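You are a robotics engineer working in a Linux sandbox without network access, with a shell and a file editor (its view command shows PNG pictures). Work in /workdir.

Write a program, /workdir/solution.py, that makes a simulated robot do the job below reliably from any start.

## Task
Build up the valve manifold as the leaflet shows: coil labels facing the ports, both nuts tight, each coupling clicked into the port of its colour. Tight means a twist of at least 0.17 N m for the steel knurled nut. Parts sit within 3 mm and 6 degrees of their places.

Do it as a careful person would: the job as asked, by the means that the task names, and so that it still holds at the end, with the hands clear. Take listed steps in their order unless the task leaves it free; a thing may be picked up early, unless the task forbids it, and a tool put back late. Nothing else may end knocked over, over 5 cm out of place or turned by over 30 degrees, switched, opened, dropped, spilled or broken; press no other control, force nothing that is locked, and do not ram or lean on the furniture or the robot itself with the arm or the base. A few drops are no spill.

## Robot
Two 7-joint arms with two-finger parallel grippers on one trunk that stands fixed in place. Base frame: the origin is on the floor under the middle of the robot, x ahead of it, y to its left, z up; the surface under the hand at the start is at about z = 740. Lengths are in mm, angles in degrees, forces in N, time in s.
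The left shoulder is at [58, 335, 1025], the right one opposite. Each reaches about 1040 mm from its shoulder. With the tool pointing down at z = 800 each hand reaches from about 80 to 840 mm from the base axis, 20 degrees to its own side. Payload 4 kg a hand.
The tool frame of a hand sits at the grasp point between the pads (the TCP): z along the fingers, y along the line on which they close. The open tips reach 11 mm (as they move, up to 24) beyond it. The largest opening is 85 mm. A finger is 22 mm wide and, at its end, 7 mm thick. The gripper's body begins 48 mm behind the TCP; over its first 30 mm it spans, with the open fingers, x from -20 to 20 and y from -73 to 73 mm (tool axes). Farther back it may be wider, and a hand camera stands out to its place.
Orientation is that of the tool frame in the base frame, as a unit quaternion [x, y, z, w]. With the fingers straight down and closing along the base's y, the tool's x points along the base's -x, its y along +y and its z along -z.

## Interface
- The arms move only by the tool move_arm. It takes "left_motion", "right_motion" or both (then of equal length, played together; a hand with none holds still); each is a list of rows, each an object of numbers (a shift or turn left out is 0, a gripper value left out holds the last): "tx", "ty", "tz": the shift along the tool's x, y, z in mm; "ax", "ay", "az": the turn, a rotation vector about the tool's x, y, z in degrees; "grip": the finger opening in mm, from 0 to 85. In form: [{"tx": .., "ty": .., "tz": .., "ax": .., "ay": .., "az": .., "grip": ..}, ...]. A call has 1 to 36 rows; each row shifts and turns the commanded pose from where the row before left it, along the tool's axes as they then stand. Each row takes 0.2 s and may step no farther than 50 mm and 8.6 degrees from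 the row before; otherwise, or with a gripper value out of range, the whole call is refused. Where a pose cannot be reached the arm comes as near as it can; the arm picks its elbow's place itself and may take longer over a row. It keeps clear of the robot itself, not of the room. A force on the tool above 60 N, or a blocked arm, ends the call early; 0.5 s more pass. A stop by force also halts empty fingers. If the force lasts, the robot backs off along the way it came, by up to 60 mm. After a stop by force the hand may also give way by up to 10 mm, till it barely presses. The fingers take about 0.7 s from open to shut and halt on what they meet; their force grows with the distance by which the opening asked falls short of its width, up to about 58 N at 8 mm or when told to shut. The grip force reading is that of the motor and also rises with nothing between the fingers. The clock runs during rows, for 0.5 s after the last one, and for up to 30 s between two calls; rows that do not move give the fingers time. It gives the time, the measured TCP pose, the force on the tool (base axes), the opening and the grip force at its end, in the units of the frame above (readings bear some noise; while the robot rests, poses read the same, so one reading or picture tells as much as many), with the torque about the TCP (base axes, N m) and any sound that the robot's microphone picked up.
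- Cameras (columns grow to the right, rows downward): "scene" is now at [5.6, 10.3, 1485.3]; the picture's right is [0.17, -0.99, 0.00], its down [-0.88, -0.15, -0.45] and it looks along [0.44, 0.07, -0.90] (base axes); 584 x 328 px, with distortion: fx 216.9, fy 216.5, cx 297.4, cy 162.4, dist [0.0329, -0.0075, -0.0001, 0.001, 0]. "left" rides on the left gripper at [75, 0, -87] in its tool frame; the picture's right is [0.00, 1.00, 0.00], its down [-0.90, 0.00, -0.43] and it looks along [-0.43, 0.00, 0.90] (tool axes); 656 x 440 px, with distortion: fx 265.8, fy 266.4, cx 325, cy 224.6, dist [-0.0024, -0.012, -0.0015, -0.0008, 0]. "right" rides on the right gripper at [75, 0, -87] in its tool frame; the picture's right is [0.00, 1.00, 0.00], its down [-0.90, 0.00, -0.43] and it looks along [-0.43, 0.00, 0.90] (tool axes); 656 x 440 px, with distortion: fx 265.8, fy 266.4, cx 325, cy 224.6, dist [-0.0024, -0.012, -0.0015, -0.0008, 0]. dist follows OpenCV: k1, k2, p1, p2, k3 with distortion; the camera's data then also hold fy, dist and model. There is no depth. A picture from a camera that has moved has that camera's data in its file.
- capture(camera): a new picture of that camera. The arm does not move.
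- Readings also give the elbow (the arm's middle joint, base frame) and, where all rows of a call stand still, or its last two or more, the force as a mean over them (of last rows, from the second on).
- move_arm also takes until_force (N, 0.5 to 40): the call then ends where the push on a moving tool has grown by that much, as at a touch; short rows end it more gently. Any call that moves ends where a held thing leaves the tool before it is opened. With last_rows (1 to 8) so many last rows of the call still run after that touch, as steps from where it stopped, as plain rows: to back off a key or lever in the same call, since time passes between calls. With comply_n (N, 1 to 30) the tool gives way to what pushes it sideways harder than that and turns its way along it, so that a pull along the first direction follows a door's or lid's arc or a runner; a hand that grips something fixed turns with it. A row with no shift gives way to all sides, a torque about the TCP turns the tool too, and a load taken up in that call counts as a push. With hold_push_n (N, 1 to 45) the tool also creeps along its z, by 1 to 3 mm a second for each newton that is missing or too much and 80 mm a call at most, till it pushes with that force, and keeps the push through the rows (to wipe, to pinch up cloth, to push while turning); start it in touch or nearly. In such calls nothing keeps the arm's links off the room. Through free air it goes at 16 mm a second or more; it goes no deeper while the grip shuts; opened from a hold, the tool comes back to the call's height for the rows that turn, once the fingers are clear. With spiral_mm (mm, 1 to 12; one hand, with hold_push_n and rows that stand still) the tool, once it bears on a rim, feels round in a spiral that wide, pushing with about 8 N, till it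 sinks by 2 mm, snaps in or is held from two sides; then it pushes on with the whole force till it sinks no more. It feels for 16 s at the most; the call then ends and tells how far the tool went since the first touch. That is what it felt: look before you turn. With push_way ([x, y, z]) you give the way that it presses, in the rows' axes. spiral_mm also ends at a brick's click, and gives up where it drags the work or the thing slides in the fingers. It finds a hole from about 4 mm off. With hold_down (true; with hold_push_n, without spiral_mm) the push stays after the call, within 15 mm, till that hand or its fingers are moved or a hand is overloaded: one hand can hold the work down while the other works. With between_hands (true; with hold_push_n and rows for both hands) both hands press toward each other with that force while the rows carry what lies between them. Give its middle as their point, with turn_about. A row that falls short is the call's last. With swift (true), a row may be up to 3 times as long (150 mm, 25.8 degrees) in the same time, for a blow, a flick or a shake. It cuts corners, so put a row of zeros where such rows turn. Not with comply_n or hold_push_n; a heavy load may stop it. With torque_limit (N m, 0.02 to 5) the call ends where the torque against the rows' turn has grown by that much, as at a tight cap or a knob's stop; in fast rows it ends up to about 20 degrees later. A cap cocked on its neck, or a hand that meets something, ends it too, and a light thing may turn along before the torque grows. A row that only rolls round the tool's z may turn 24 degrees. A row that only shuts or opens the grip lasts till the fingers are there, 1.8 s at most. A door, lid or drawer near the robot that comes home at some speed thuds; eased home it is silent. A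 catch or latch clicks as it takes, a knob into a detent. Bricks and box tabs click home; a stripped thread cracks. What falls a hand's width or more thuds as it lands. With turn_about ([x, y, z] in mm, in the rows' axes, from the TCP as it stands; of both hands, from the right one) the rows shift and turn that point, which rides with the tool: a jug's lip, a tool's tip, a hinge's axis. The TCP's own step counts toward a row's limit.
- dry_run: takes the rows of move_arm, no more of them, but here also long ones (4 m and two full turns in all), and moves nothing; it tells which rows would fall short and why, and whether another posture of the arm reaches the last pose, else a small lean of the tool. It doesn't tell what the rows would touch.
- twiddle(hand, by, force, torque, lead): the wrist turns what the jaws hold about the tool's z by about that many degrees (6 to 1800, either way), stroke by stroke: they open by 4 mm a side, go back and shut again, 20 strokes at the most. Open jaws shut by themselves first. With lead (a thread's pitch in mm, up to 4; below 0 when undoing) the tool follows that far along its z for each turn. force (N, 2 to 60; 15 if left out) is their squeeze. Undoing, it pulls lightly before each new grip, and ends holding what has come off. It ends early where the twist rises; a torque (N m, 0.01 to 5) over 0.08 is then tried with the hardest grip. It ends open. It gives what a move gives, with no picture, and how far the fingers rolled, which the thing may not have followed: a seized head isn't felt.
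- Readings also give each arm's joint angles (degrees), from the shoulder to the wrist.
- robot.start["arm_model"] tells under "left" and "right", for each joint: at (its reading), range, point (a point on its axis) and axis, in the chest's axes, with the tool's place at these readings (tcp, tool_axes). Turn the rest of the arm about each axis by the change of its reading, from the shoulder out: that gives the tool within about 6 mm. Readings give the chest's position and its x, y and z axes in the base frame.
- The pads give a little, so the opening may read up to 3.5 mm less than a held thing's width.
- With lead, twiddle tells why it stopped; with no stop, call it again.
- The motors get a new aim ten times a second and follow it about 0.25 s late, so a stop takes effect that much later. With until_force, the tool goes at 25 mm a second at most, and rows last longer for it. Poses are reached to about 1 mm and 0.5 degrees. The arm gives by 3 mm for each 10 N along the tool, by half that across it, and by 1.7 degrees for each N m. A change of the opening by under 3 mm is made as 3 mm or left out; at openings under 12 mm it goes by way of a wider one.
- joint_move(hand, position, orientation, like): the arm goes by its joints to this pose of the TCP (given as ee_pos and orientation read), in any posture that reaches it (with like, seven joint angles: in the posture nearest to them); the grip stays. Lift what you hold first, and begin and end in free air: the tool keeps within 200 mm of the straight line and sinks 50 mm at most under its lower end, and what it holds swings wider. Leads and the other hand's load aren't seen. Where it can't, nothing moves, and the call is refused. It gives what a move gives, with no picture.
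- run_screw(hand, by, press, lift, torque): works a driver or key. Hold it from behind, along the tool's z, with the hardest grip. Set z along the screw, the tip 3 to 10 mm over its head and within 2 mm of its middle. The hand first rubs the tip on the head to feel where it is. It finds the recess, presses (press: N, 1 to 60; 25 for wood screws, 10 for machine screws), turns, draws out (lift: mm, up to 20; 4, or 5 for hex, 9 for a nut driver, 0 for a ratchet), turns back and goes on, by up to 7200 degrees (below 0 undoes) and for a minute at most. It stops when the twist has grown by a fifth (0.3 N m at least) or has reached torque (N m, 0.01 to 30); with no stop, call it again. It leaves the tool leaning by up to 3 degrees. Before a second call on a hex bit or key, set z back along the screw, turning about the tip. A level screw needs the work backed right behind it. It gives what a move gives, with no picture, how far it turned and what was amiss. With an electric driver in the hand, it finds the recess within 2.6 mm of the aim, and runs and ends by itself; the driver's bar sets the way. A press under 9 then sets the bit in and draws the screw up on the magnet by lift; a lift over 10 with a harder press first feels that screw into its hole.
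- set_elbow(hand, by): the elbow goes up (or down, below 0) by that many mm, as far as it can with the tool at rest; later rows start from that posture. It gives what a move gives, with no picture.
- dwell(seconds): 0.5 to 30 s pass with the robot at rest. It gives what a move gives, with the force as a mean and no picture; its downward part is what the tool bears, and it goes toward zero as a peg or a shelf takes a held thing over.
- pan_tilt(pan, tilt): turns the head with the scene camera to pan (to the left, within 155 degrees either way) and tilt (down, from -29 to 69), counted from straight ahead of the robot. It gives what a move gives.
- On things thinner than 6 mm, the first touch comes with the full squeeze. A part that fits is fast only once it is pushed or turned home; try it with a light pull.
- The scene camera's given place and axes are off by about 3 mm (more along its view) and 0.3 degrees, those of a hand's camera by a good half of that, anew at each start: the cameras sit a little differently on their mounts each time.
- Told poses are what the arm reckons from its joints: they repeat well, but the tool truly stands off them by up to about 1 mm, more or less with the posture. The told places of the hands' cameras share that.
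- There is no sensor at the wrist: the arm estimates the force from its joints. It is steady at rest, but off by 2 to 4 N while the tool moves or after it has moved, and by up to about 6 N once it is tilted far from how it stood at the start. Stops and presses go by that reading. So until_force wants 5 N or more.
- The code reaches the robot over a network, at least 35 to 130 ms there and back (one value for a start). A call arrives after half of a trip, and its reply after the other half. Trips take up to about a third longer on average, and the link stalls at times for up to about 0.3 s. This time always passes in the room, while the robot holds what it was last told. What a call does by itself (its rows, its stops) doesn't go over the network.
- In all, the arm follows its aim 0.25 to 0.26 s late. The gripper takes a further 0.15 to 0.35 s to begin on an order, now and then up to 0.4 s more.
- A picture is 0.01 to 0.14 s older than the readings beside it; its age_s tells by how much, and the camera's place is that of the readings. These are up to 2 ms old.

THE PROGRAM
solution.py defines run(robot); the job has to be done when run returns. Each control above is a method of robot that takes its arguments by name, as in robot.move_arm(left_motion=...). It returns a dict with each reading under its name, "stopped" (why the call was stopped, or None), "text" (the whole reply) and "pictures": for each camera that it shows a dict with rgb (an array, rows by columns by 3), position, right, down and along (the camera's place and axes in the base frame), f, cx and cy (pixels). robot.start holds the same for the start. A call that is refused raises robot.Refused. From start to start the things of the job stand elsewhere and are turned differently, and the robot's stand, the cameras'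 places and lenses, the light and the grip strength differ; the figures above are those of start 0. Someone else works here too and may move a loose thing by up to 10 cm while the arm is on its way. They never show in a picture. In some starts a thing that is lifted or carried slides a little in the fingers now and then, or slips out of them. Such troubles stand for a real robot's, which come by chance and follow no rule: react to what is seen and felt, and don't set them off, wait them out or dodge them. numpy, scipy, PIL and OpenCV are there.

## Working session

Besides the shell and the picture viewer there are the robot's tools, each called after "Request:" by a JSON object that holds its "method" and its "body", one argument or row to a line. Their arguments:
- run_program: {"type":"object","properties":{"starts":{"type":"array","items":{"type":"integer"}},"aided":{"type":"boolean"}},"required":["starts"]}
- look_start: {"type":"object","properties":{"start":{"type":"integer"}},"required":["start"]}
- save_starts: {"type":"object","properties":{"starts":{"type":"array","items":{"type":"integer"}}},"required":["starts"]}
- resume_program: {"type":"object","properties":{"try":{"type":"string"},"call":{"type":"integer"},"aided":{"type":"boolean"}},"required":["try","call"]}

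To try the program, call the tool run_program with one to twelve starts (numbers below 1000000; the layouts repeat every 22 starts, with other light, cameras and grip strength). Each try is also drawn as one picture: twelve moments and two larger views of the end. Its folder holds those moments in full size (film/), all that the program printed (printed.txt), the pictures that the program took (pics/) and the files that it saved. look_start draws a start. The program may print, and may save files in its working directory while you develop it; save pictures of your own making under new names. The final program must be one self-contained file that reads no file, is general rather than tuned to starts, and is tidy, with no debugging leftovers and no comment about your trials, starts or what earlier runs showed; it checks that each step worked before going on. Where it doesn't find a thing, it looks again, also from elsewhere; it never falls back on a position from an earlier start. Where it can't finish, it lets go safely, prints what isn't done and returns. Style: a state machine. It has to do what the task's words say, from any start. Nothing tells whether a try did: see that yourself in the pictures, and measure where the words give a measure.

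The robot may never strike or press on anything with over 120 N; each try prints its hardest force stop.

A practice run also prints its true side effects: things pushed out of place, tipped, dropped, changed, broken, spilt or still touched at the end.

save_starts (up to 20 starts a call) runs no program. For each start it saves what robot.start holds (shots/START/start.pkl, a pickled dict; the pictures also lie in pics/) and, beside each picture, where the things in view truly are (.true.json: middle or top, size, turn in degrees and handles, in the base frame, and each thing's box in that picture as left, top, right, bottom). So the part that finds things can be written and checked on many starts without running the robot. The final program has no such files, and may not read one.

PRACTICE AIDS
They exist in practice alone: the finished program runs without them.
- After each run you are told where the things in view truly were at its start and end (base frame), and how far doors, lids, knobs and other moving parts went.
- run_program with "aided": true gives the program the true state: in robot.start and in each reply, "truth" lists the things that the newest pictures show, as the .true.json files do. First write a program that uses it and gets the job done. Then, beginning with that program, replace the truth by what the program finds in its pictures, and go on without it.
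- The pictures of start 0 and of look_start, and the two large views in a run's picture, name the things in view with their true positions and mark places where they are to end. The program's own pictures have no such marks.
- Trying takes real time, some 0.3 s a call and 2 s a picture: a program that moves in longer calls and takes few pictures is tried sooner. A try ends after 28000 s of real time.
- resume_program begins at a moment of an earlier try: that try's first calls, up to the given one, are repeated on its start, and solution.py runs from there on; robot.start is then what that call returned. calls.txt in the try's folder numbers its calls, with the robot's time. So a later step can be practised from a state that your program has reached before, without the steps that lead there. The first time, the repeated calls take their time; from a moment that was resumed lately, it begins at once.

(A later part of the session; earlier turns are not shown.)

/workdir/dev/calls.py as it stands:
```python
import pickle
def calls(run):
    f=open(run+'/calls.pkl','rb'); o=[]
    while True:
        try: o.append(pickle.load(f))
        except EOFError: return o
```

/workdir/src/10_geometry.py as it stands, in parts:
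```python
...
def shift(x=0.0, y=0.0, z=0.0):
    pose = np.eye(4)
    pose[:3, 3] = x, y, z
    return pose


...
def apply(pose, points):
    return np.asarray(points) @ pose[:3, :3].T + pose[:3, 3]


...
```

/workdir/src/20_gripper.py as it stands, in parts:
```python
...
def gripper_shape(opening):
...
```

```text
   #14 t=19.5  l {8} p=[756.6,277.5,895.6] yaw=24.1 tilt=15.1 F=[1.7,-2.5,-2.0] T=[0.24,0.0,0.18] o=85.1 g=0.1 j=[-7,53,-27,59,26,58,137] rt=1.1
   #15 capture left pic6
   #16 t=21.6  l {7} p=[647.7,273.8,898.5] yaw=23.4 tilt=0.3 F=[1.9,0.4,-1.4] T=[-0.02,0.14,-0.05] o=85.1 g=0.1 j=[-8,48,-28,66,22,71,137] rt=1.2
   #17 capture left pic7
   #18 t=24.3  l {9} p=[649.1,380.2,897.4] yaw=34.0 tilt=0.2 F=[-0.2,-0.2,-2.1] T=[0.08,-0.14,0.18] o=85.1 g=0.0 j=[-15,47,-21,66,17,70,140] rt=1.3 the left upper arm leant on something, up to 66 N hardest press of base, trunk or arm so far: 62 N stops so far: 1 stopped in row 6 (left hand): the arm was blocked (upper arm on something outside); the commanded pose is now the measured one
Traceback (most recent call last):
  File "solution.py", line 768, in run
    p.look_over(grid((380,510,640,790),(-450,-270,-90,90,270,450),(740,)))
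    ~~~~~~~~~~~^^^^^^^^^^^^^^^^^^^^^^^^^^^^^^^^^^^^^^^^^^^^^^^^^^^^^^^^^^^
  File "solution.py", line 732, in look_over
    self.travel(arm, poses.pop(np.argmin([gap(arm.aim, pose)[0] for pose in poses])), grip=OPEN)
    ~~~~~~~~~~~^^^^^^^^^^^^^^^^^^^^^^^^^^^^^^^^^^^^^^^^^^^^^^^^^^^^^^^^^^^^^^^^^^^^^^^^^^^^^^^^^
  File "solution.py", line 650, in travel
    self.cross(arm, goal, load, grip)
    ~~~~~~~~~~^^^^^^^^^^^^^^^^^^^^^^^
  File "solution.py", line 672, in cross
    return arm.glide(route, grip=grip)
           ~~~~~~~~~^^^^^^^^^^^^^^^^^^
  File "solution.py", line 602, in glide
    raise Hitch(f"the {self.name} hand was stopped: {stopped}")
<run_path>.Hitch: the left hand was stopped: stopped in row 6 (left hand): the arm was blocked (upper arm on something outside); the commanded pose is now the measured one

start 3: the program crashed; ended at 28 s after 22 calls; force stops 0; side effects: none; picture: runs/013_start3/film.png
truly, at the start (base frame, mm): valve plunger middle [390.0, 43.0, 758.0], turned 82.0 degrees; brass core tube middle [774.0, -102.0, 765.0], turned 8.0 degrees; black solenoid coil middle [453.0, -142.0, 758.0], turned -19.0 degrees; valve plunger middle [605.0, 247.0, 763.0], turned 125.0 degrees; brass core tube middle [485.0, 27.0, 765.0], turned 54.0 degrees; black solenoid coil middle [707.0, -404.0, 758.0], turned -169.0 degrees; valve plunger middle [541.0, 66.0, 758.0], turned 47.0 degrees; brass core tube middle [528.0, -50.0, 765.0], turned 111.0 degrees; black solenoid coil middle [495.0, -431.0, 758.0], turned -158.0 degrees; red clamp bar middle [695.0, -30.0, 746.0], turned 101.0 degrees; blue outlet coupling middle [459.0, 166.0, 748.0], turned 27.0 degrees; red outlet coupling middle [616.0, 107.0, 748.0], turned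 86.0 degrees; green outlet coupling middle [484.0, 284.0, 748.0], turned 119.0 degrees; steel knurled nut middle [555.0, -410.0, 748.0], turned 170.0 degrees; steel knurled nut middle [686.0, -237.0, 748.0], turned 40.0 degrees; valve parts holder middle [612.0, 195.0, 749.0], turned -108.0 degrees
truly, at the end (base frame, mm): brass core tube middle [774.0, -102.0, 765.0], turned 8.0 degrees; black solenoid coil middle [453.0, -142.0, 758.0], turned -19.0 degrees; brass core tube middle [485.0, 27.0, 765.0], turned 54.0 degrees; black solenoid coil middle [707.0, -404.0, 758.0], turned -169.0 degrees; brass core tube middle [528.0, -50.0, 765.0], turned 111.0 degrees; black solenoid coil middle [495.0, -431.0, 758.0], turned -158.0 degrees; red clamp bar middle [695.0, -30.0, 746.0], turned 101.0 degrees; blue outlet coupling middle [459.0, 166.0, 748.0], turned 27.0 degrees; red outlet coupling middle [616.0, 107.0, 748.0], turned 86.0 degrees; green outlet coupling middle [484.0, 284.0, 748.0], turned 119.0 degrees; steel knurled nut middle [555.0, -410.0, 748.0], turned 170.0 degrees; valve parts holder middle [612.0, 195.0, 749.0], turned -108.0 degrees
c4
   #12 t=17.5  l {7} p=[759.7,105.1,895.5] yaw=10.6 tilt=14.8 F=[0.7,0.8,-0.7] T=[-0.18,0.04,-0.04] o=85.1 g=0.1 j=[3,64,-51,45,49,71,131] rt=0.9
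   #13 capture left pic5
   #14 t=19.8  l {8} p=[755.9,277.4,896.1] yaw=24.3 tilt=15.2 F=[0.1,1.4,-1.5] T=[-0.21,-0.05,-0.17] o=85.1 g=0.0 j=[-15,58,-51,58,49,65,126] rt=1.0
   #15 capture left pic6
   #16 t=21.9  l {7} p=[647.2,273.0,899.1] yaw=23.7 tilt=0.1 F=[0.6,-0.2,0.0] T=[0.08,0.07,-0.04] o=85.1 g=0.1 j=[-17,55,-54,65,42,78,125] rt=1.0
   #17 capture left pic7
   #18 t=24.4  l {9} p=[646.1,454.3,899.6] yaw=41.0 tilt=0.0 F=[0.2,-0.7,-1.7] T=[0.16,-0.04,-0.08] o=85.1 g=0.0 j=[-33,56,-51,62,41,78,127] rt=1.2 the left upper arm leant on something, up to 14 N
   #19 capture left pic8
   #20 t=26.5  l {7} p=[755.6,449.8,895.1] yaw=38.3 tilt=14.8 F=[0.8,-0.6,-1.0] T=[-0.01,0.17,0.1] o=85.1 g=0.1 j=[-28,59,-49,55,46,66,128] rt=1.0 the left upper arm leant on something, up to 12 N
   #21 capture left pic9
   #22 t=28.0  l {10} p=[679.0,447.9,898.4] yaw=40.2 tilt=10.7 F=[-0.1,0.6,0.4] T=[0.07,-0.03,-0.06] o=85.1 g=0.0 j=[-34,53,-51,70,45,65,122] rt=0.7 the left upper arm leant on something, up to 33 N stops so far: 1 stopped in row 5 (left hand): the arm was blocked (upper arm on something outside); the commanded pose is now the measured one
Traceback (most recent call last):
  File "solution.py", line 768, in run
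    p.look_over(grid((380,510,640,790),(-450,-270,-90,90,270,450),(740,)))
    ~~~~~~~~~~~^^^^^^^^^^^^^^^^^^^^^^^^^^^^^^^^^^^^^^^^^^^^^^^^^^^^^^^^^^^
  File "solution.py", line 732, in look_over
    self.travel(arm, poses.pop(np.argmin([gap(arm.aim, pose)[0] for pose in poses])), grip=OPEN)
    ~~~~~~~~~~~^^^^^^^^^^^^^^^^^^^^^^^^^^^^^^^^^^^^^^^^^^^^^^^^^^^^^^^^^^^^^^^^^^^^^^^^^^^^^^^^^
  File "solution.py", line 650, in travel
    self.cross(arm, goal, load, grip)
    ~~~~~~~~~~^^^^^^^^^^^^^^^^^^^^^^^
  File "solution.py", line 672, in cross
    return arm.glide(route, grip=grip)
           ~~~~~~~~~^^^^^^^^^^^^^^^^^^
  File "solution.py", line 602, in glide
    raise Hitch(f"the {self.name} hand was stopped: {stopped}")
<run_path>.Hitch: the left hand was stopped: stopped in row 5 (left hand): the arm was blocked (upper arm on something outside); the commanded pose is now the measured one

start 4: the program crashed; ended at 26 s after 19 calls; force stops 0; side effects: none; picture: runs/013_start4/film.png
truly, at the start (base frame, mm): valve plunger middle [399.0, 75.0, 758.0], turned -153.0 degrees; brass core tube middle [664.0, -59.0, 765.0], turned 48.0 degrees; black solenoid coil middle [657.0, -387.0, 758.0], turned 118.0 degrees; valve plunger middle [676.0, -264.0, 758.0], turned -19.0 degrees; brass core tube middle [473.0, -162.0, 765.0], turned 158.0 degrees; black solenoid coil middle [777.0, -440.0, 758.0], turned -15.0 degrees; valve plunger middle [525.0, 160.0, 758.0], turned 131.0 degrees; brass core tube middle [623.0, 199.0, 765.0], turned -32.0 degrees; black solenoid coil middle [413.0, -288.0, 758.0], turned 13.0 degrees; red clamp bar middle [710.0, -230.0, 746.0], turned -90.0 degrees; blue outlet coupling middle [479.0, -277.0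, 748.0], turned -62.0 degrees; red outlet coupling middle [519.0, -137.0, 748.0], turned 69.0 degrees; green outlet coupling middle [419.0, -101.0, 748.0], turned -180.0 degrees; steel knurled nut middle [655.0, -508.0, 748.0], turned 158.0 degrees; steel knurled nut middle [724.0, -370.0, 748.0], turned 79.0 degrees; valve parts holder middle [555.0, 45.0, 749.0], turned -90.0 degrees
truly, at the end (base frame, mm): valve plunger middle [399.0, 75.0, 758.0], turned -153.0 degrees; brass core tube middle [664.0, -59.0, 765.0], turned 48.0 degrees; black solenoid coil middle [657.0, -387.0, 758.0], turned 118.0 degrees; brass core tube middle [473.0, -162.0, 765.0], turned 158.0 degrees; black solenoid coil middle [777.0, -440.0, 758.0], turned -15.0 degrees; valve plunger middle [525.0, 160.0, 758.0], turned 131.0 degrees; brass core tube middle [623.0, 199.0, 765.0], turned -32.0 degrees; black solenoid coil middle [413.0, -288.0, 758.0], turned 13.0 degrees; red clamp bar middle [710.0, -230.0, 746.0], turned -90.0 degrees; blue outlet coupling middle [479.0, -277.0, 748.0], turned -62.0 degrees; red outlet coupling middle [519.0, -137.0, 748.0], turned 69.0 degrees; green outlet coupling middle [419.0, -101.0, 748.0], turned -180.0 degrees; steel knurled nut middle [655.0, -508.0, 748.0], turned 158.0 degrees; valve parts holder middle [555.0, 45.0, 749.0], turned -90.0 degrees
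02,-0.26,-0.09] o=85.3 g=0.1 j=[11,57,-21,46,20,64,142] rt=0.9
   #9 capture left pic3
   #10 t=15.7  l {8} p=[756.0,277.5,895.1] yaw=23.8 tilt=15.3 F=[-1.7,-0.7,1.6] T=[0.07,-0.2,-0.02] o=85.3 g=0.0 j=[-4,51,-18,59,17,56,142] rt=1.0
   #11 capture left pic4
   #12 t=17.8  l {7} p=[647.6,272.6,899.2] yaw=23.7 tilt=0.2 F=[-0.1,-0.4,-0.2] T=[0.1,-0.03,-0.04] o=85.3 g=0.1 j=[-4,47,-20,66,15,70,141] rt=0.9
   #13 capture left pic5
   #14 t=19.9  l {7} p=[518.1,273.0,899.6] yaw=21.7 tilt=0.4 F=[-0.8,-1.8,-0.5] T=[0.21,-0.15,-0.09] o=85.3 g=0.1 j=[-8,32,-23,95,14,56,139] rt=0.9
   #15 capture left pic6
   #16 t=22.0  l {7} p=[387.7,272.5,898.7] yaw=18.6 tilt=0.2 F=[-0.4,-1.1,0.3] T=[0.05,-0.04,-0.01] o=85.3 g=0.1 j=[-11,17,-26,119,11,46,140] rt=0.9
   #17 capture left pic7
   #18 t=24.5  l {9} p=[391.7,435.0,899.2] yaw=52.1 tilt=1.1 F=[9.7,-40.6,-0.7] T=[1.51,0.18,1.27] o=81.6 g=0.0 j=[-28,18,-14,117,7,46,138] rt=1.1
   #19 t=25.5  l {2} p=[387.8,432.5,900.4] yaw=51.3 tilt=0.4 F=[-1.8,-8.4,1.1] T=[0.37,0.03,0.35] o=85.3 g=0.0 j=[-29,17,-14,117,6,46,140] rt=0.6 the left forearm leant on something, up to 45 N hardest press of base, trunk or arm so far: 36 N stops so far: 1 stopped in row 2 (left hand): the arm was blocked (forearm on something outside); the commanded pose is now the measured one
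Traceback (most recent call last):
  File "solution.py", line 768, in run
    p.look_over(grid((380,510,640,790),(-450,-270,-90,90,270,450),(740,)))
    ~~~~~~~~~~~^^^^^^^^^^^^^^^^^^^^^^^^^^^^^^^^^^^^^^^^^^^^^^^^^^^^^^^^^^^
  File "solution.py", line 732, in look_over
    self.travel(arm, poses.pop(np.argmin([gap(arm.aim, pose)[0] for pose in poses])), grip=OPEN)
    ~~~~~~~~~~~^^^^^^^^^^^^^^^^^^^^^^^^^^^^^^^^^^^^^^^^^^^^^^^^^^^^^^^^^^^^^^^^^^^^^^^^^^^^^^^^^
  File "solution.py", line 652, in travel
    arm.move(goal)
    ~~~~~~~~^^^^^^
  File "solution.py", line 608, in move
    self.glide(straight(self.aim, goal, step), **options)
    ~~~~~~~~~~^^^^^^^^^^^^^^^^^^^^^^^^^^^^^^^^^^^^^^^^^^^
  File "solution.py", line 602, in glide
    raise Hitch(f"the {self.name} hand was stopped: {stopped}")
<run_path>.Hitch: the left hand was stopped: stopped in row 2 (left hand): the arm was blocked (forearm on something outside); the commanded pose is now the measured one

start 5: the program crashed; ended at 34 s after 26 calls; force stops 0; side effects: none; picture: runs/013_start5/film.png
truly, at the start (base frame, mm): valve plunger middle [726.0, 112.0, 758.0], turned -44.0 degrees; brass core tube middle [539.0, -117.0, 765.0], turned -99.0 degrees; black solenoid coil middle [666.0, -313.0, 758.0], turned -56.0 degrees; valve plunger middle [496.0, -55.0, 758.0], turned 10.0 degrees; brass core tube middle [547.0, -52.0, 765.0], turned 98.0 degrees; black solenoid coil middle [623.0, -441.0, 758.0], turned 81.0 degrees; valve plunger middle [678.0, 322.0, 758.0], turned 124.0 degrees; brass core tube middle [463.0, 113.0, 765.0], turned 119.0 degrees; black solenoid coil middle [462.0, -187.0, 758.0], turned -84.0 degrees; red clamp bar middle [775.0, -166.0, 746.0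], turned 90.0 degrees; blue outlet coupling middle [456.0, 39.0, 748.0], turned -165.0 degrees; red outlet coupling middle [810.0, 251.0, 748.0], turned -82.0 degrees; green outlet coupling middle [543.0, 23.0, 748.0], turned 30.0 degrees; steel knurled nut middle [796.0, -329.0, 748.0], turned 174.0 degrees; steel knurled nut middle [575.0, -277.0, 748.0], turned -17.0 degrees; valve parts holder middle [605.0, 145.0, 749.0], turned -90.0 degrees
truly, at the end (base frame, mm): valve plunger middle [726.0, 112.0, 758.0], turned -44.0 degrees; brass core tube middle [539.0, -117.0, 765.0], turned -99.0 degrees; black solenoid coil middle [666.0, -313.0, 758.0], turned -56.0 degrees; brass core tube middle [547.0, -52.0, 765.0], turned 98.0 degrees; black solenoid coil middle [623.0, -441.0, 758.0], turned 81.0 degrees; valve plunger middle [678.0, 322.0, 758.0], turned 124.0 degrees; brass core tube middle [463.0, 113.0, 765.0], turned 119.0 degrees; black solenoid coil middle [462.0, -187.0, 758.0], turned -84.0 degrees; red clamp bar middle [775.0, -166.0, 746.0], turned 90.0 degrees; blue outlet coupling middle [456.0, 39.0, 748.0], turned -165.0 degrees; red outlet coupling middle [810.0, 251.0, 748.0], turned -82.0 degrees; green outlet coupling middle [543.0, 23.0, 748.0], turned 30.0 degrees; steel knurled nut middle [796.0, -329.0, 748.0], turned 174.0 degrees; steel knurled nut middle [575.0, -277.0, 748.0], turned -17.0 degrees
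  #15 capture left pic6
   #16 t=21.3  l {7} p=[387.7,272.9,898.7] yaw=18.4 tilt=0.3 F=[-0.9,-1.0,0.2] T=[0.34,-0.22,-0.16] o=85.0 g=0.0 j=[-23,20,-41,119,18,47,133] rt=1.2
   #17 capture left pic7
   #18 t=23.7  l {9} p=[385.5,456.7,899.1] yaw=49.5 tilt=0.2 F=[-1.6,-1.7,0.1] T=[0.32,-0.22,-0.1] o=85.0 g=0.0 j=[-45,20,-30,116,13,47,138] rt=1.1
   #19 capture left pic8
   #20 t=25.7  l {7} p=[517.1,455.7,899.1] yaw=44.2 tilt=0.2 F=[0.7,-1.9,1.1] T=[0.35,0.18,-0.04] o=85.0 g=0.1 j=[-33,34,-27,93,18,58,136] rt=0.9
   #21 capture left pic9
   #22 t=27.7  l {7} p=[646.9,455.4,898.6] yaw=41.2 tilt=0.2 F=[0.0,-3.0,0.7] T=[0.39,0.01,-0.18] o=85.0 g=0.0 j=[-24,49,-26,63,20,72,138] rt=0.9
   #23 capture left pic10
   #24 t=29.7  l {7} p=[755.9,449.3,896.4] yaw=38.2 tilt=15.1 F=[-2.3,-1.9,0.3] T=[0.34,-0.38,0.0] o=85.0 g=0.2 j=[-20,53,-25,56,24,60,138] rt=0.9
   #25 capture left pic11
   #26 t=34.0  l {16} p=[407.8,535.7,1012.7] yaw=86.4 tilt=1.5 F=[-0.3,-2.1,-0.9] T=[0.25,-0.01,-0.12] o=85.0 g=0.0 j=[-46,16,-21,95,7,69,117] rt=1.9 the left forearm leant on something, up to 20 N stops so far: 1 stopped in row 16 (left hand): the arm was blocked (forearm on something outside); the commanded pose is now the measured one
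Traceback (most recent call last):
  File "solution.py", line 768, in run
    p.look_over(grid((380,510,640,790),(-450,-270,-90,90,270,450),(740,)))
    ~~~~~~~~~~~^^^^^^^^^^^^^^^^^^^^^^^^^^^^^^^^^^^^^^^^^^^^^^^^^^^^^^^^^^^
  File "solution.py", line 732, in look_over
    self.travel(arm, poses.pop(np.argmin([gap(arm.aim, pose)[0] for pose in poses])), grip=OPEN)
    ~~~~~~~~~~~^^^^^^^^^^^^^^^^^^^^^^^^^^^^^^^^^^^^^^^^^^^^^^^^^^^^^^^^^^^^^^^^^^^^^^^^^^^^^^^^^
  File "solution.py", line 649, in travel
    self.park(other)
    ~~~~~~~~~^^^^^^^
  File "solution.py", line 643, in park
    self.cross(arm, self.berth(arm))
    ~~~~~~~~~~^^^^^^^^^^^^^^^^^^^^^^
  File "solution.py", line 672, in cross
    return arm.glide(route, grip=grip)
           ~~~~~~~~~^^^^^^^^^^^^^^^^^^
  File "solution.py", line 602, in glide
    raise Hitch(f"the {self.name} hand was stopped: {stopped}")
<run_path>.Hitch: the left hand was stopped: stopped in row 16 (left hand): the arm was blocked (forearm on something outside); the commanded pose is now the measured one

start 6: the program crashed; ended at 34 s after 26 calls; force stops 0; side effects: none; picture: runs/013_start6/film.png
truly, at the start (base frame, mm): valve plunger middle [544.0, -38.0, 758.0], turned -55.0 degrees; brass core tube middle [714.0, 10.0, 765.0], turned 127.0 degrees; black solenoid coil middle [720.0, -442.0, 758.0], turned -170.0 degrees; valve plunger middle [510.0, 35.0, 758.0], turned 67.0 degrees; brass core tube middle [349.0, 162.0, 765.0], turned -162.0 degrees; black solenoid coil middle [420.0, -383.0, 758.0], turned 169.0 degrees; valve plunger middle [649.0, 83.0, 758.0], turned -23.0 degrees; brass core tube middle [705.0, -157.0, 765.0], turned 152.0 degrees; black solenoid coil middle [674.0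, -285.0, 758.0], turned 52.0 degrees; red clamp bar middle [415.0, -67.0, 746.0], turned 106.0 degrees; blue outlet coupling middle [715.0, 158.0, 748.0], turned 66.0 degrees; red outlet coupling middle [664.0, -105.0, 748.0], turned -37.0 degrees; green outlet coupling middle [663.0, -45.0, 748.0], turned -111.0 degrees; steel knurled nut middle [557.0, -326.0, 748.0], turned -175.0 degrees; steel knurled nut middle [381.0, -232.0, 748.0], turned 129.0 degrees; valve parts holder middle [555.0, 145.0, 749.0], turned -90.0 degrees
truly, at the end (base frame, mm): brass core tube middle [714.0, 10.0, 765.0], turned 127.0 degrees; black solenoid coil middle [720.0, -442.0, 758.0], turned -170.0 degrees; valve plunger middle [510.0, 35.0, 758.0], turned 67.0 degrees; brass core tube middle [349.0, 162.0, 765.0], turned -162.0 degrees; black solenoid coil middle [420.0, -383.0, 758.0], turned 169.0 degrees; brass core tube middle [705.0, -157.0, 765.0], turned 152.0 degrees; black solenoid coil middle [674.0, -285.0, 758.0], turned 52.0 degrees; red clamp bar middle [415.0, -67.0, 746.0], turned 106.0 degrees; blue outlet coupling middle [715.0, 158.0, 748.0], turned 66.0 degrees; steel knurled nut middle [557.0, -326.0, 748.0], turned -175.0 degrees; steel knurled nut middle [381.0, -232.0, 748.0], turned 129.0 degrees
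2,-0.06,0.13] o=85.1 g=0.1 j=[-8,32,-23,96,15,56,138] rt=0.9
   #15 capture left pic6
   #16 t=22.0  l {7} p=[387.7,271.8,899.0] yaw=18.5 tilt=0.2 F=[1.2,1.9,-1.8] T=[-0.19,0.21,0.05] o=85.1 g=0.0 j=[-13,18,-28,119,11,46,140] rt=0.9
   #17 capture left pic7
   #18 t=24.5  l {9} p=[385.2,456.1,899.9] yaw=49.7 tilt=0.1 F=[0.9,0.3,-0.5] T=[-0.03,-0.02,0.13] o=85.1 g=0.1 j=[-32,18,-14,117,6,46,146] rt=1.1
   #19 capture left pic8
   #20 t=26.6  l {7} p=[516.1,456.2,898.8] yaw=44.7 tilt=0.0 F=[0.8,-0.2,-0.3] T=[-0.02,0.2,0.06] o=85.1 g=0.0 j=[-25,32,-15,94,9,56,143] rt=1.0
   #21 capture left pic9
   #22 t=28.6  l {7} p=[646.6,455.5,898.6] yaw=41.5 tilt=0.1 F=[0.1,1.2,-0.3] T=[-0.28,0.05,0.14] o=85.1 g=0.0 j=[-19,47,-15,63,11,71,144] rt=0.9
   #23 capture left pic10
   #24 t=30.7  l {7} p=[755.9,449.4,895.2] yaw=38.0 tilt=15.0 F=[1.2,0.5,-1.8] T=[-0.09,0.09,0.12] o=85.1 g=0.1 j=[-16,52,-14,56,13,58,144] rt=0.9
   #25 capture left pic11
   #26 t=34.5  l {16} p=[414.7,536.2,1013.4] yaw=87.0 tilt=1.7 F=[1.1,-1.7,-0.9] T=[0.14,0.38,0.02] o=85.1 g=0.0 j=[-35,15,-8,95,4,69,120] rt=1.6 stops so far: 1 stopped in row 16 (left hand): the arm was blocked (hand on something outside); the commanded pose is now the measured one
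Traceback (most recent call last):
  File "solution.py", line 768, in run
    p.look_over(grid((380,510,640,790),(-450,-270,-90,90,270,450),(740,)))
    ~~~~~~~~~~~^^^^^^^^^^^^^^^^^^^^^^^^^^^^^^^^^^^^^^^^^^^^^^^^^^^^^^^^^^^
  File "solution.py", line 732, in look_over
    self.travel(arm, poses.pop(np.argmin([gap(arm.aim, pose)[0] for pose in poses])), grip=OPEN)
    ~~~~~~~~~~~^^^^^^^^^^^^^^^^^^^^^^^^^^^^^^^^^^^^^^^^^^^^^^^^^^^^^^^^^^^^^^^^^^^^^^^^^^^^^^^^^
  File "solution.py", line 649, in travel
    self.park(other)
    ~~~~~~~~~^^^^^^^
  File "solution.py", line 643, in park
    self.cross(arm, self.berth(arm))
    ~~~~~~~~~~^^^^^^^^^^^^^^^^^^^^^^
  File "solution.py", line 672, in cross
    return arm.glide(route, grip=grip)
           ~~~~~~~~~^^^^^^^^^^^^^^^^^^
  File "solution.py", line 602, in glide
    raise Hitch(f"the {self.name} hand was stopped: {stopped}")
<run_path>.Hitch: the left hand was stopped: stopped in row 16 (left hand): the arm was blocked (hand on something outside); the commanded pose is now the measured one

start 7: the program crashed; ended at 25 s after 19 calls; force stops 0; side effects: none; picture: runs/013_start7/film.png
truly, at the start (base frame, mm): valve plunger middle [512.0, 35.0, 758.0], turned -49.0 degrees; brass core tube middle [761.0, 38.0, 765.0], turned -21.0 degrees; black solenoid coil middle [568.0, -419.0, 758.0], turned -88.0 degrees; valve plunger middle [823.0, 96.0, 758.0], turned 111.0 degrees; brass core tube middle [412.0, -121.0, 765.0], turned 149.0 degrees; black solenoid coil middle [512.0, -224.0, 758.0], turned -98.0 degrees; valve plunger middle [482.0, -143.0, 758.0], turned 86.0 degrees; brass core tube middle [578.0, 193.0, 765.0], turned 70.0 degrees; black solenoid coil middle [688.0,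 -543.0, 758.0], turned 72.0 degrees; red clamp bar middle [736.0, -228.0, 746.0], turned 88.0 degrees; blue outlet coupling middle [693.0, 31.0, 748.0], turned -112.0 degrees; red outlet coupling middle [685.0, -36.0, 748.0], turned 50.0 degrees; green outlet coupling middle [514.0, -64.0, 748.0], turned -139.0 degrees; steel knurled nut middle [598.0, -369.0, 748.0], turned -160.0 degrees; steel knurled nut middle [690.0, -462.0, 748.0], turned -58.0 degrees; valve parts holder middle [605.0, 45.0, 749.0], turned -90.0 degrees
truly, at the end (base frame, mm): valve plunger middle [512.0, 35.0, 758.0], turned -49.0 degrees; brass core tube middle [761.0, 38.0, 765.0], turned -21.0 degrees; black solenoid coil middle [568.0, -419.0, 758.0], turned -88.0 degrees; brass core tube middle [412.0, -121.0, 765.0], turned 149.0 degrees; black solenoid coil middle [512.0, -224.0, 758.0], turned -98.0 degrees; valve plunger middle [482.0, -143.0, 758.0], turned 86.0 degrees; brass core tube middle [578.0, 193.0, 765.0], turned 70.0 degrees; black solenoid coil middle [688.0, -543.0, 758.0], turned 72.0 degrees; red clamp bar middle [736.0, -228.0, 746.0], turned 88.0 degrees; blue outlet coupling middle [693.0, 31.0, 748.0], turned -112.0 degrees; red outlet coupling middle [685.0, -36.0, 748.0], turned 50.0 degrees; green outlet coupling middle [514.0, -64.0, 748.0], turned -139.0 degrees; steel knurled nut middle [598.0, -369.0, 748.0], turned -160.0 degrees; steel knurled nut middle [690.0, -462.0, 748.0], turned -58.0 degrees
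=[-0.03,-0.18,-0.16] o=85.1 g=0.0 j=[-6,52,-25,59,24,58,138] rt=0.9
   #9 capture left pic3
   #10 t=14.2  l {7} p=[647.9,273.3,899.2] yaw=23.4 tilt=0.4 F=[-1.7,-1.5,-3.2] T=[0.19,-0.38,-0.11] o=85.1 g=0.1 j=[-7,48,-27,66,21,71,138] rt=0.9
   #11 capture left pic4
   #12 t=16.2  l {7} p=[518.6,273.7,899.3] yaw=21.6 tilt=0.3 F=[-0.2,-2.8,-0.8] T=[0.39,-0.01,-0.18] o=85.1 g=0.1 j=[-12,33,-28,95,18,57,136] rt=0.9
   #13 capture left pic5
   #14 t=18.3  l {7} p=[387.8,272.7,898.2] yaw=18.4 tilt=0.1 F=[0.0,-2.3,-2.1] T=[0.28,0.0,0.02] o=85.1 g=0.1 j=[-17,19,-33,119,14,46,136] rt=0.9
   #15 capture left pic6
   #16 t=20.7  l {9} p=[388.9,88.8,898.4] yaw=-7.5 tilt=0.3 F=[-2.2,-2.6,0.4] T=[0.28,-0.32,-0.09] o=85.1 g=0.1 j=[8,29,-40,106,23,53,129] rt=1.0
   #17 capture left pic7
   #18 t=23.9  l {13} p=[391.8,434.0,898.5] yaw=52.4 tilt=0.5 F=[10.3,-43.5,-3.3] T=[2.03,0.14,1.27] o=82.1 g=0.0 j=[-34,19,-21,117,10,46,135] rt=1.4 the left forearm leant on something, up to 6 N
   #19 t=24.8  l {2} p=[389.8,433.9,898.9] yaw=53.3 tilt=0.7 F=[-2.2,-8.5,0.2] T=[0.51,-0.12,0.29] o=85.1 g=0.1 j=[-34,18,-22,117,10,47,134] rt=0.5 the left forearm leant on something, up to 33 N stops so far: 1 stopped in row 2 (left hand): the arm was blocked (hand on something outside); the commanded pose is now the measured one
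Traceback (most recent call last):
  File "solution.py", line 768, in run
    p.look_over(grid((380,510,640,790),(-450,-270,-90,90,270,450),(740,)))
    ~~~~~~~~~~~^^^^^^^^^^^^^^^^^^^^^^^^^^^^^^^^^^^^^^^^^^^^^^^^^^^^^^^^^^^
  File "solution.py", line 732, in look_over
    self.travel(arm, poses.pop(np.argmin([gap(arm.aim, pose)[0] for pose in poses])), grip=OPEN)
    ~~~~~~~~~~~^^^^^^^^^^^^^^^^^^^^^^^^^^^^^^^^^^^^^^^^^^^^^^^^^^^^^^^^^^^^^^^^^^^^^^^^^^^^^^^^^
  File "solution.py", line 652, in travel
    arm.move(goal)
    ~~~~~~~~^^^^^^
  File "solution.py", line 608, in move
    self.glide(straight(self.aim, goal, step), **options)
    ~~~~~~~~~~^^^^^^^^^^^^^^^^^^^^^^^^^^^^^^^^^^^^^^^^^^^
  File "solution.py", line 602, in glide
    raise Hitch(f"the {self.name} hand was stopped: {stopped}")
<run_path>.Hitch: the left hand was stopped: stopped in row 2 (left hand): the arm was blocked (hand on something outside); the commanded pose is now the measured one

start 8: the program crashed; ended at 34 s after 26 calls; force stops 0; side effects: none; picture: runs/013_start8/film.png
truly, at the start (base frame, mm): valve plunger middle [434.0, 35.0, 758.0], turned 26.0 degrees; brass core tube middle [636.0, 191.0, 765.0], turned -40.0 degrees; black solenoid coil middle [386.0, -61.0, 758.0], turned 24.0 degrees; valve plunger middle [767.0, 57.0, 758.0], turned -144.0 degrees; brass core tube middle [444.0, -42.0, 765.0], turned 51.0 degrees; black solenoid coil middle [748.0, -393.0, 758.0], turned 21.0 degrees; valve plunger middle [622.0, 320.0, 758.0], turned 79.0 degrees; brass core tube middle [751.0, 157.0, 765.0], turned 154.0 degrees; black solenoid coil middle [593.0, -294.0, 758.0], turned 10.0 degrees; red clamp bar middle [719.0, -118.0, 746.0], turned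 91.0 degrees; blue outlet coupling middle [396.0, 223.0, 748.0], turned -171.0 degrees; red outlet coupling middle [437.0, 302.0, 748.0], turned -29.0 degrees; green outlet coupling middle [507.0, 53.0, 748.0], turned -140.0 degrees; steel knurled nut middle [673.0, -166.0, 748.0], turned -11.0 degrees; steel knurled nut middle [675.0, 51.0, 748.0], turned -165.0 degrees; valve parts holder middle [555.0, 195.0, 749.0], turned -90.0 degrees
truly, at the end (base frame, mm): valve plunger middle [434.0, 35.0, 758.0], turned 26.0 degrees; brass core tube middle [636.0, 191.0, 765.0], turned -40.0 degrees; black solenoid coil middle [386.0, -61.0, 758.0], turned 24.0 degrees; valve plunger middle [767.0, 57.0, 758.0], turned -144.0 degrees; brass core tube middle [444.0, -42.0, 765.0], turned 51.0 degrees; black solenoid coil middle [748.0, -393.0, 758.0], turned 21.0 degrees; valve plunger middle [622.0, 320.0, 758.0], turned 79.0 degrees; brass core tube middle [751.0, 157.0, 765.0], turned 154.0 degrees; black solenoid coil middle [593.0, -294.0, 758.0], turned 10.0 degrees; red clamp bar middle [719.0, -118.0, 746.0], turned 91.0 degrees; blue outlet coupling middle [396.0, 223.0, 748.0], turned -171.0 degrees; red outlet coupling middle [437.0, 302.0, 748.0], turned -29.0 degrees; green outlet coupling middle [507.0, 53.0, 748.0], turned -140.0 degrees; steel knurled nut middle [673.0, -166.0, 748.0], turned -11.0 degrees; steel knurled nut middle [675.0, 51.0, 748.0], turned -165.0 degrees
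32,60,134] rt=1.0
   #15 capture left pic6
   #16 t=21.1  l {7} p=[648.3,273.9,898.8] yaw=23.7 tilt=0.3 F=[1.0,0.7,-0.2] T=[-0.16,0.11,0.02] o=85.1 g=0.0 j=[-10,50,-34,65,27,73,134] rt=0.9
   #17 capture left pic7
   #18 t=23.5  l {9} p=[647.3,90.8,898.7] yaw=7.1 tilt=0.4 F=[-0.3,2.2,0.3] T=[-0.33,-0.05,0.04] o=85.1 g=0.1 j=[9,56,-36,52,30,79,136] rt=1.1
   #19 capture left pic8
   #20 t=25.5  l {7} p=[759.0,105.2,895.2] yaw=10.7 tilt=15.1 F=[1.0,-0.3,1.0] T=[0.13,0.13,-0.1] o=85.1 g=0.0 j=[7,59,-34,46,33,66,137] rt=0.9
   #21 capture left pic9
   #22 t=28.1  l {10} p=[518.2,90.7,899.2] yaw=1.5 tilt=0.3 F=[1.3,1.7,1.0] T=[-0.33,0.06,-0.08] o=85.1 g=0.0 j=[5,42,-39,84,28,64,129] rt=1.2
   #23 capture left pic10
   #24 t=30.1  l {7} p=[388.5,90.2,899.4] yaw=-7.3 tilt=0.3 F=[1.3,1.4,0.1] T=[-0.16,0.09,-0.05] o=85.1 g=0.0 j=[4,31,-45,106,26,55,126] rt=0.9
   #25 capture left pic11
   #26 t=34.2  l {19} p=[383.9,581.8,1010.5] yaw=86.5 tilt=0.7 F=[1.8,1.5,-0.2] T=[-0.11,0.12,0.14] o=85.1 g=0.0 j=[-52,17,-18,94,5,70,126] rt=1.9 the left forearm leant on something, up to 28 N stops so far: 1 stopped in row 18 (left hand): the arm was blocked (forearm on something outside); the commanded pose is now the measured one
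Traceback (most recent call last):
  File "solution.py", line 768, in run
    p.look_over(grid((380,510,640,790),(-450,-270,-90,90,270,450),(740,)))
    ~~~~~~~~~~~^^^^^^^^^^^^^^^^^^^^^^^^^^^^^^^^^^^^^^^^^^^^^^^^^^^^^^^^^^^
  File "solution.py", line 732, in look_over
    self.travel(arm, poses.pop(np.argmin([gap(arm.aim, pose)[0] for pose in poses])), grip=OPEN)
    ~~~~~~~~~~~^^^^^^^^^^^^^^^^^^^^^^^^^^^^^^^^^^^^^^^^^^^^^^^^^^^^^^^^^^^^^^^^^^^^^^^^^^^^^^^^^
  File "solution.py", line 649, in travel
    self.park(other)
    ~~~~~~~~~^^^^^^^
  File "solution.py", line 643, in park
    self.cross(arm, self.berth(arm))
    ~~~~~~~~~~^^^^^^^^^^^^^^^^^^^^^^
  File "solution.py", line 672, in cross
    return arm.glide(route, grip=grip)
           ~~~~~~~~~^^^^^^^^^^^^^^^^^^
  File "solution.py", line 602, in glide
    raise Hitch(f"the {self.name} hand was stopped: {stopped}")
<run_path>.Hitch: the left hand was stopped: stopped in row 18 (left hand): the arm was blocked (forearm on something outside); the commanded pose is now the measured one

start 9: the program crashed; ended at 25 s after 19 calls; force stops 0; side effects: none; picture: runs/013_start9/film.png
truly, at the start (base frame, mm): valve plunger middle [469.0, -30.0, 758.0], turned 131.0 degrees; brass core tube middle [455.0, -75.0, 765.0], turned 155.0 degrees; black solenoid coil middle [400.0, -423.0, 758.0], turned 5.0 degrees; valve plunger middle [723.0, -74.0, 758.0], turned 31.0 degrees; brass core tube middle [534.0, -189.0, 765.0], turned 103.0 degrees; black solenoid coil middle [490.0, -251.0, 758.0], turned 158.0 degrees; valve plunger middle [383.0, 59.0, 758.0], turned 178.0 degrees; brass core tube middle [580.0, 161.0, 765.0], turned -20.0 degrees; black solenoid coil middle [700.0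, -299.0, 758.0], turned -133.0 degrees; red clamp bar middle [844.0, 47.0, 746.0], turned -39.0 degrees; blue outlet coupling middle [672.0, -123.0, 748.0], turned 89.0 degrees; red outlet coupling middle [394.0, -2.0, 748.0], turned -115.0 degrees; green outlet coupling middle [706.0, 8.0, 748.0], turned 106.0 degrees; steel knurled nut middle [780.0, -179.0, 748.0], turned -46.0 degrees; steel knurled nut middle [497.0, -449.0, 748.0], turned -42.0 degrees; valve parts holder middle [555.0, 45.0, 749.0], turned -90.0 degrees
truly, at the end (base frame, mm): valve plunger middle [469.0, -30.0, 758.0], turned 131.0 degrees; brass core tube middle [455.0, -75.0, 765.0], turned 155.0 degrees; black solenoid coil middle [400.0, -423.0, 758.0], turned 5.0 degrees; valve plunger middle [723.0, -74.0, 758.0], turned 31.0 degrees; brass core tube middle [534.0, -189.0, 765.0], turned 103.0 degrees; black solenoid coil middle [490.0, -251.0, 758.0], turned 158.0 degrees; valve plunger middle [383.0, 59.0, 758.0], turned 178.0 degrees; brass core tube middle [580.0, 161.0, 765.0], turned -20.0 degrees; black solenoid coil middle [700.0, -299.0, 758.0], turned -133.0 degrees; red clamp bar middle [844.0, 47.0, 746.0], turned -39.0 degrees; red outlet coupling middle [394.0, -2.0, 748.0], turned -115.0 degrees; green outlet coupling middle [706.0, 8.0, 748.0], turned 106.0 degrees; steel knurled nut middle [780.0, -179.0, 748.0], turned -46.0 degrees; steel knurled nut middle [497.0, -449.0, 748.0], turned -42.0 degrees; valve parts holder middle [555.0, 45.0, 749.0], turned -90.0 degrees
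p=[759.6,104.6,895.6] yaw=10.7 tilt=15.0 F=[1.0,0.2,2.2] T=[-0.26,0.35,0.06] o=85.3 g=0.1 j=[10,58,-22,46,21,64,141] rt=0.9
   #9 capture left pic3
   #10 t=15.6  l {8} p=[756.3,277.7,896.0] yaw=24.1 tilt=15.1 F=[-1.6,-2.4,2.9] T=[0.16,-0.13,0.04] o=85.3 g=0.0 j=[-5,52,-21,59,20,57,140] rt=1.0
   #11 capture left pic4
   #12 t=17.7  l {7} p=[647.9,273.5,899.5] yaw=23.7 tilt=0.3 F=[-0.1,-0.3,2.1] T=[-0.08,-0.1,0.0] o=85.3 g=0.1 j=[-5,47,-21,66,16,70,141] rt=0.9
   #13 capture left pic5
   #14 t=19.7  l {7} p=[517.8,273.0,898.9] yaw=21.8 tilt=0.2 F=[-2.0,-0.5,2.5] T=[-0.13,-0.2,0.18] o=85.3 g=0.0 j=[-9,32,-24,96,15,56,138] rt=0.9
   #15 capture left pic6
   #16 t=21.8  l {7} p=[387.8,273.1,898.6] yaw=18.6 tilt=0.3 F=[0.8,-1.1,2.7] T=[0.21,0.24,-0.04] o=85.3 g=0.1 j=[-13,18,-29,119,12,46,138] rt=0.9
   #17 capture left pic7
   #18 t=24.2  l {9} p=[392.1,434.7,899.3] yaw=52.0 tilt=1.0 F=[10.8,-40.5,2.2] T=[1.52,0.31,1.24] o=81.9 g=0.1 j=[-29,18,-15,117,8,46,138] rt=1.1
   #19 t=25.2  l {2} p=[390.1,433.0,900.4] yaw=52.0 tilt=0.6 F=[-2.1,-7.6,5.4] T=[0.44,0.05,0.29] o=85.3 g=0.1 j=[-30,18,-15,117,7,46,138] rt=0.5 the left forearm leant on something, up to 34 N stops so far: 1 stopped in row 2 (left hand): the arm was blocked (hand on something outside); the commanded pose is now the measured one
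Traceback (most recent call last):
  File "solution.py", line 768, in run
    p.look_over(grid((380,510,640,790),(-450,-270,-90,90,270,450),(740,)))
    ~~~~~~~~~~~^^^^^^^^^^^^^^^^^^^^^^^^^^^^^^^^^^^^^^^^^^^^^^^^^^^^^^^^^^^
  File "solution.py", line 732, in look_over
    self.travel(arm, poses.pop(np.argmin([gap(arm.aim, pose)[0] for pose in poses])), grip=OPEN)
    ~~~~~~~~~~~^^^^^^^^^^^^^^^^^^^^^^^^^^^^^^^^^^^^^^^^^^^^^^^^^^^^^^^^^^^^^^^^^^^^^^^^^^^^^^^^^
  File "solution.py", line 652, in travel
    arm.move(goal)
    ~~~~~~~~^^^^^^
  File "solution.py", line 608, in move
    self.glide(straight(self.aim, goal, step), **options)
    ~~~~~~~~~~^^^^^^^^^^^^^^^^^^^^^^^^^^^^^^^^^^^^^^^^^^^
  File "solution.py", line 602, in glide
    raise Hitch(f"the {self.name} hand was stopped: {stopped}")
<run_path>.Hitch: the left hand was stopped: stopped in row 2 (left hand): the arm was blocked (hand on something outside); the commanded pose is now the measured one

start 10: the program crashed; ended at 20 s after 15 calls; force stops 0; side effects: none; picture: runs/013_start10/film.png
truly, at the start (base frame, mm): valve plunger middle [757.0, 50.0, 758.0], turned -167.0 degrees; brass core tube middle [469.0, -23.0, 765.0], turned 28.0 degrees; black solenoid coil middle [411.0, -185.0, 758.0], turned 99.0 degrees; valve plunger middle [763.0, -50.0, 758.0], turned -72.0 degrees; brass core tube middle [463.0, -249.0, 765.0], turned -167.0 degrees; black solenoid coil middle [397.0, -251.0, 758.0], turned 53.0 degrees; valve plunger middle [741.0, -150.0, 758.0], turned -160.0 degrees; brass core tube middle [480.0, -152.0, 765.0], turned -28.0 degrees; black solenoid coil middle [508.0, -365.0, 758.0], turned -15.0 degrees; red clamp bar middle [721.0, -299.0,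 746.0], turned -84.0 degrees; blue outlet coupling middle [721.0, -51.0, 748.0], turned 96.0 degrees; red outlet coupling middle [672.0, -252.0, 748.0], turned -88.0 degrees; green outlet coupling middle [531.0, -185.0, 748.0], turned -116.0 degrees; steel knurled nut middle [594.0, -384.0, 748.0], turned 69.0 degrees; steel knurled nut middle [424.0, -431.0, 748.0], turned -100.0 degrees; valve parts holder middle [555.0, 45.0, 749.0], turned -90.0 degrees
truly, at the end (base frame, mm): valve plunger middle [757.0, 50.0, 758.0], turned -167.0 degrees; brass core tube middle [469.0, -23.0, 765.0], turned 28.0 degrees; black solenoid coil middle [411.0, -185.0, 758.0], turned 99.0 degrees; brass core tube middle [463.0, -249.0, 765.0], turned -167.0 degrees; black solenoid coil middle [397.0, -251.0, 758.0], turned 53.0 degrees; brass core tube middle [480.0, -152.0, 765.0], turned -28.0 degrees; black solenoid coil middle [508.0, -365.0, 758.0], turned -15.0 degrees; red clamp bar middle [721.0, -299.0, 746.0], turned -84.0 degrees; blue outlet coupling middle [721.0, -51.0, 748.0], turned 96.0 degrees; red outlet coupling middle [672.0, -252.0, 748.0], turned -88.0 degrees; green outlet coupling middle [531.0, -185.0, 748.0], turned -116.0 degrees; steel knurled nut middle [594.0, -384.0, 748.0], turned 69.0 degrees; steel knurled nut middle [424.0, -431.0, 748.0], turned -100.0 degrees
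 rt=1.2
   #3 capture left pic0
   #4 t=8.3  l {7} p=[388.6,89.3,899.0] yaw=-7.8 tilt=0.2 F=[0.6,-1.0,0.5] T=[0.24,0.17,-0.09] o=85.1 g=0.0 j=[16,26,-27,106,15,51,137] rt=0.9
   #5 capture left pic1
   #6 t=10.7  l {9} p=[387.6,272.6,898.4] yaw=18.8 tilt=0.2 F=[0.2,-1.7,0.2] T=[0.28,-0.19,-0.03] o=85.1 g=0.0 j=[-8,17,-21,119,8,45,143] rt=1.1
   #7 capture left pic2
   #8 t=12.7  l {7} p=[517.5,273.5,898.9] yaw=21.6 tilt=0.3 F=[0.4,-1.5,-0.8] T=[0.2,-0.04,-0.02] o=85.1 g=0.1 j=[-4,30,-16,96,10,55,142] rt=0.9
   #9 capture left pic3
   #10 t=14.7  l {7} p=[647.6,273.4,898.1] yaw=23.4 tilt=0.2 F=[0.8,-1.1,0.1] T=[0.22,0.0,-0.05] o=85.1 g=0.0 j=[-2,46,-15,66,12,70,144] rt=0.9
   #11 capture left pic4
   #12 t=16.7  l {7} p=[756.5,277.8,895.6] yaw=24.4 tilt=15.1 F=[0.9,-0.7,-0.3] T=[-0.02,0.15,0.07] o=85.1 g=0.1 j=[-2,51,-13,59,13,56,144] rt=0.9
   #13 capture left pic5
   #14 t=18.9  l {8} p=[758.3,426.4,895.7] yaw=38.7 tilt=15.1 F=[1.5,-25.1,-0.5] T=[1.01,0.03,1.06] o=83.2 g=0.1 j=[-12,51,-11,57,12,57,142] rt=1.0
   #15 t=20.4  l {2} p=[758.8,426.3,898.6] yaw=40.8 tilt=14.8 F=[-0.7,-4.3,-0.3] T=[0.24,-0.01,0.19] o=85.1 g=0.0 j=[-12,51,-10,56,9,58,141] rt=0.8 stops so far: 1 stopped in row 2 (left hand): the arm was blocked (hand on something outside); the commanded pose is now the measured one
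Traceback (most recent call last):
  File "solution.py", line 768, in run
    p.look_over(grid((380,510,640,790),(-450,-270,-90,90,270,450),(740,)))
    ~~~~~~~~~~~^^^^^^^^^^^^^^^^^^^^^^^^^^^^^^^^^^^^^^^^^^^^^^^^^^^^^^^^^^^
  File "solution.py", line 732, in look_over
    self.travel(arm, poses.pop(np.argmin([gap(arm.aim, pose)[0] for pose in poses])), grip=OPEN)
    ~~~~~~~~~~~^^^^^^^^^^^^^^^^^^^^^^^^^^^^^^^^^^^^^^^^^^^^^^^^^^^^^^^^^^^^^^^^^^^^^^^^^^^^^^^^^
  File "solution.py", line 652, in travel
    arm.move(goal)
    ~~~~~~~~^^^^^^
  File "solution.py", line 608, in move
    self.glide(straight(self.aim, goal, step), **options)
    ~~~~~~~~~~^^^^^^^^^^^^^^^^^^^^^^^^^^^^^^^^^^^^^^^^^^^
  File "solution.py", line 602, in glide
    raise Hitch(f"the {self.name} hand was stopped: {stopped}")
<run_path>.Hitch: the left hand was stopped: stopped in row 2 (left hand): the arm was blocked (hand on something outside); the commanded pose is now the measured one
```

```bash
cd /workdir; ls runs; for r in runs/*_start1 ; do grep -o 'rt=[0-9.]*' $r/printed.txt | cut -c4- | paste -sd+ | python3 -c "print(eval(input() or '0'))"; done
```

```text
002_start1
004_start0
005_start0
006_start0
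007_start0
008_start0
009_start0
010_start0
011_start0
012_start0
013_start0
013_start1
013_start10
013_start2
013_start3
013_start4
013_start5
013_start6
013_start7
013_start8
013_start9
0
15.900000000000002grep: runs/002_start1/printed.txt: No such file or directory
```

View /workdir/runs/013_start4/film.png

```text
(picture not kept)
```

```bash
cd /workdir; cat > dev/t_k.py <<'EOF'
from core import *
from calls import calls
import pickle
for n in range(11):
    c=calls(f'runs/013_start{n}'); r=c[-1][2]; T=shift(*r['left_ee_pos']); T[:3,:3]=Rotation.from_quat(r['left_orientation']).as_matrix()
    h=[t['centre'] for x in c for t in x[2].get('truth') or [] if 'holder' in t['name']][0]
    print(n,'holder',h[:2],'skin',apply(T,gripper_shape(85).skin)[:,1].max().round(),'wrist',(T[:3,3]-310*T[:3,2])[1].round(),'elbow',r['left_elbow'][1],'start elbow',c[0][2]['left_elbow'][1],r['stopped'][45:80])
EOF
python3 dev/t_k.py
```

```text
0 holder [555.0, 145.0] skin 589.0 wrist 533.0 elbow 433.9 start elbow 390.1 ocked; the commanded pose is now th
1 holder [555.0, 145.0] skin 577.0 wrist 523.0 elbow 406.9 start elbow 371.7 ocked (forearm on something outside
2 holder [555.0, 45.0] skin 452.0 wrist 379.0 elbow 415.1 start elbow 356.0 cked (upper arm on something outsid
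3 holder [612.0, 195.0] skin 516.0 wrist 438.0 elbow 522.9 start elbow 494.0 cked (upper arm on something outsid
4 holder [555.0, 45.0] skin 494.0 wrist 431.0 elbow 394.9 start elbow 314.1 cked (forearm on something outside)
5 holder [605.0, 145.0] skin 589.0 wrist 528.0 elbow 415.9 start elbow 355.1 ocked (forearm on something outside
6 holder [555.0, 145.0] skin 589.0 wrist 527.0 elbow 398.1 start elbow 315.9 ocked (hand on something outside); 
7 holder [605.0, 45.0] skin 494.0 wrist 431.0 elbow 409.0 start elbow 302.0 cked (hand on something outside); t
8 holder [555.0, 195.0] skin 638.0 wrist 585.0 elbow 431.0 start elbow 394.8 ocked (forearm on something outside
9 holder [555.0, 45.0] skin 494.0 wrist 430.0 elbow 397.0 start elbow 335.9 cked (hand on something outside); t
10 holder [555.0, 45.0] skin 494.0 wrist 417.0 elbow 404.9 start elbow 285.1 cked (hand on something outside); t
```

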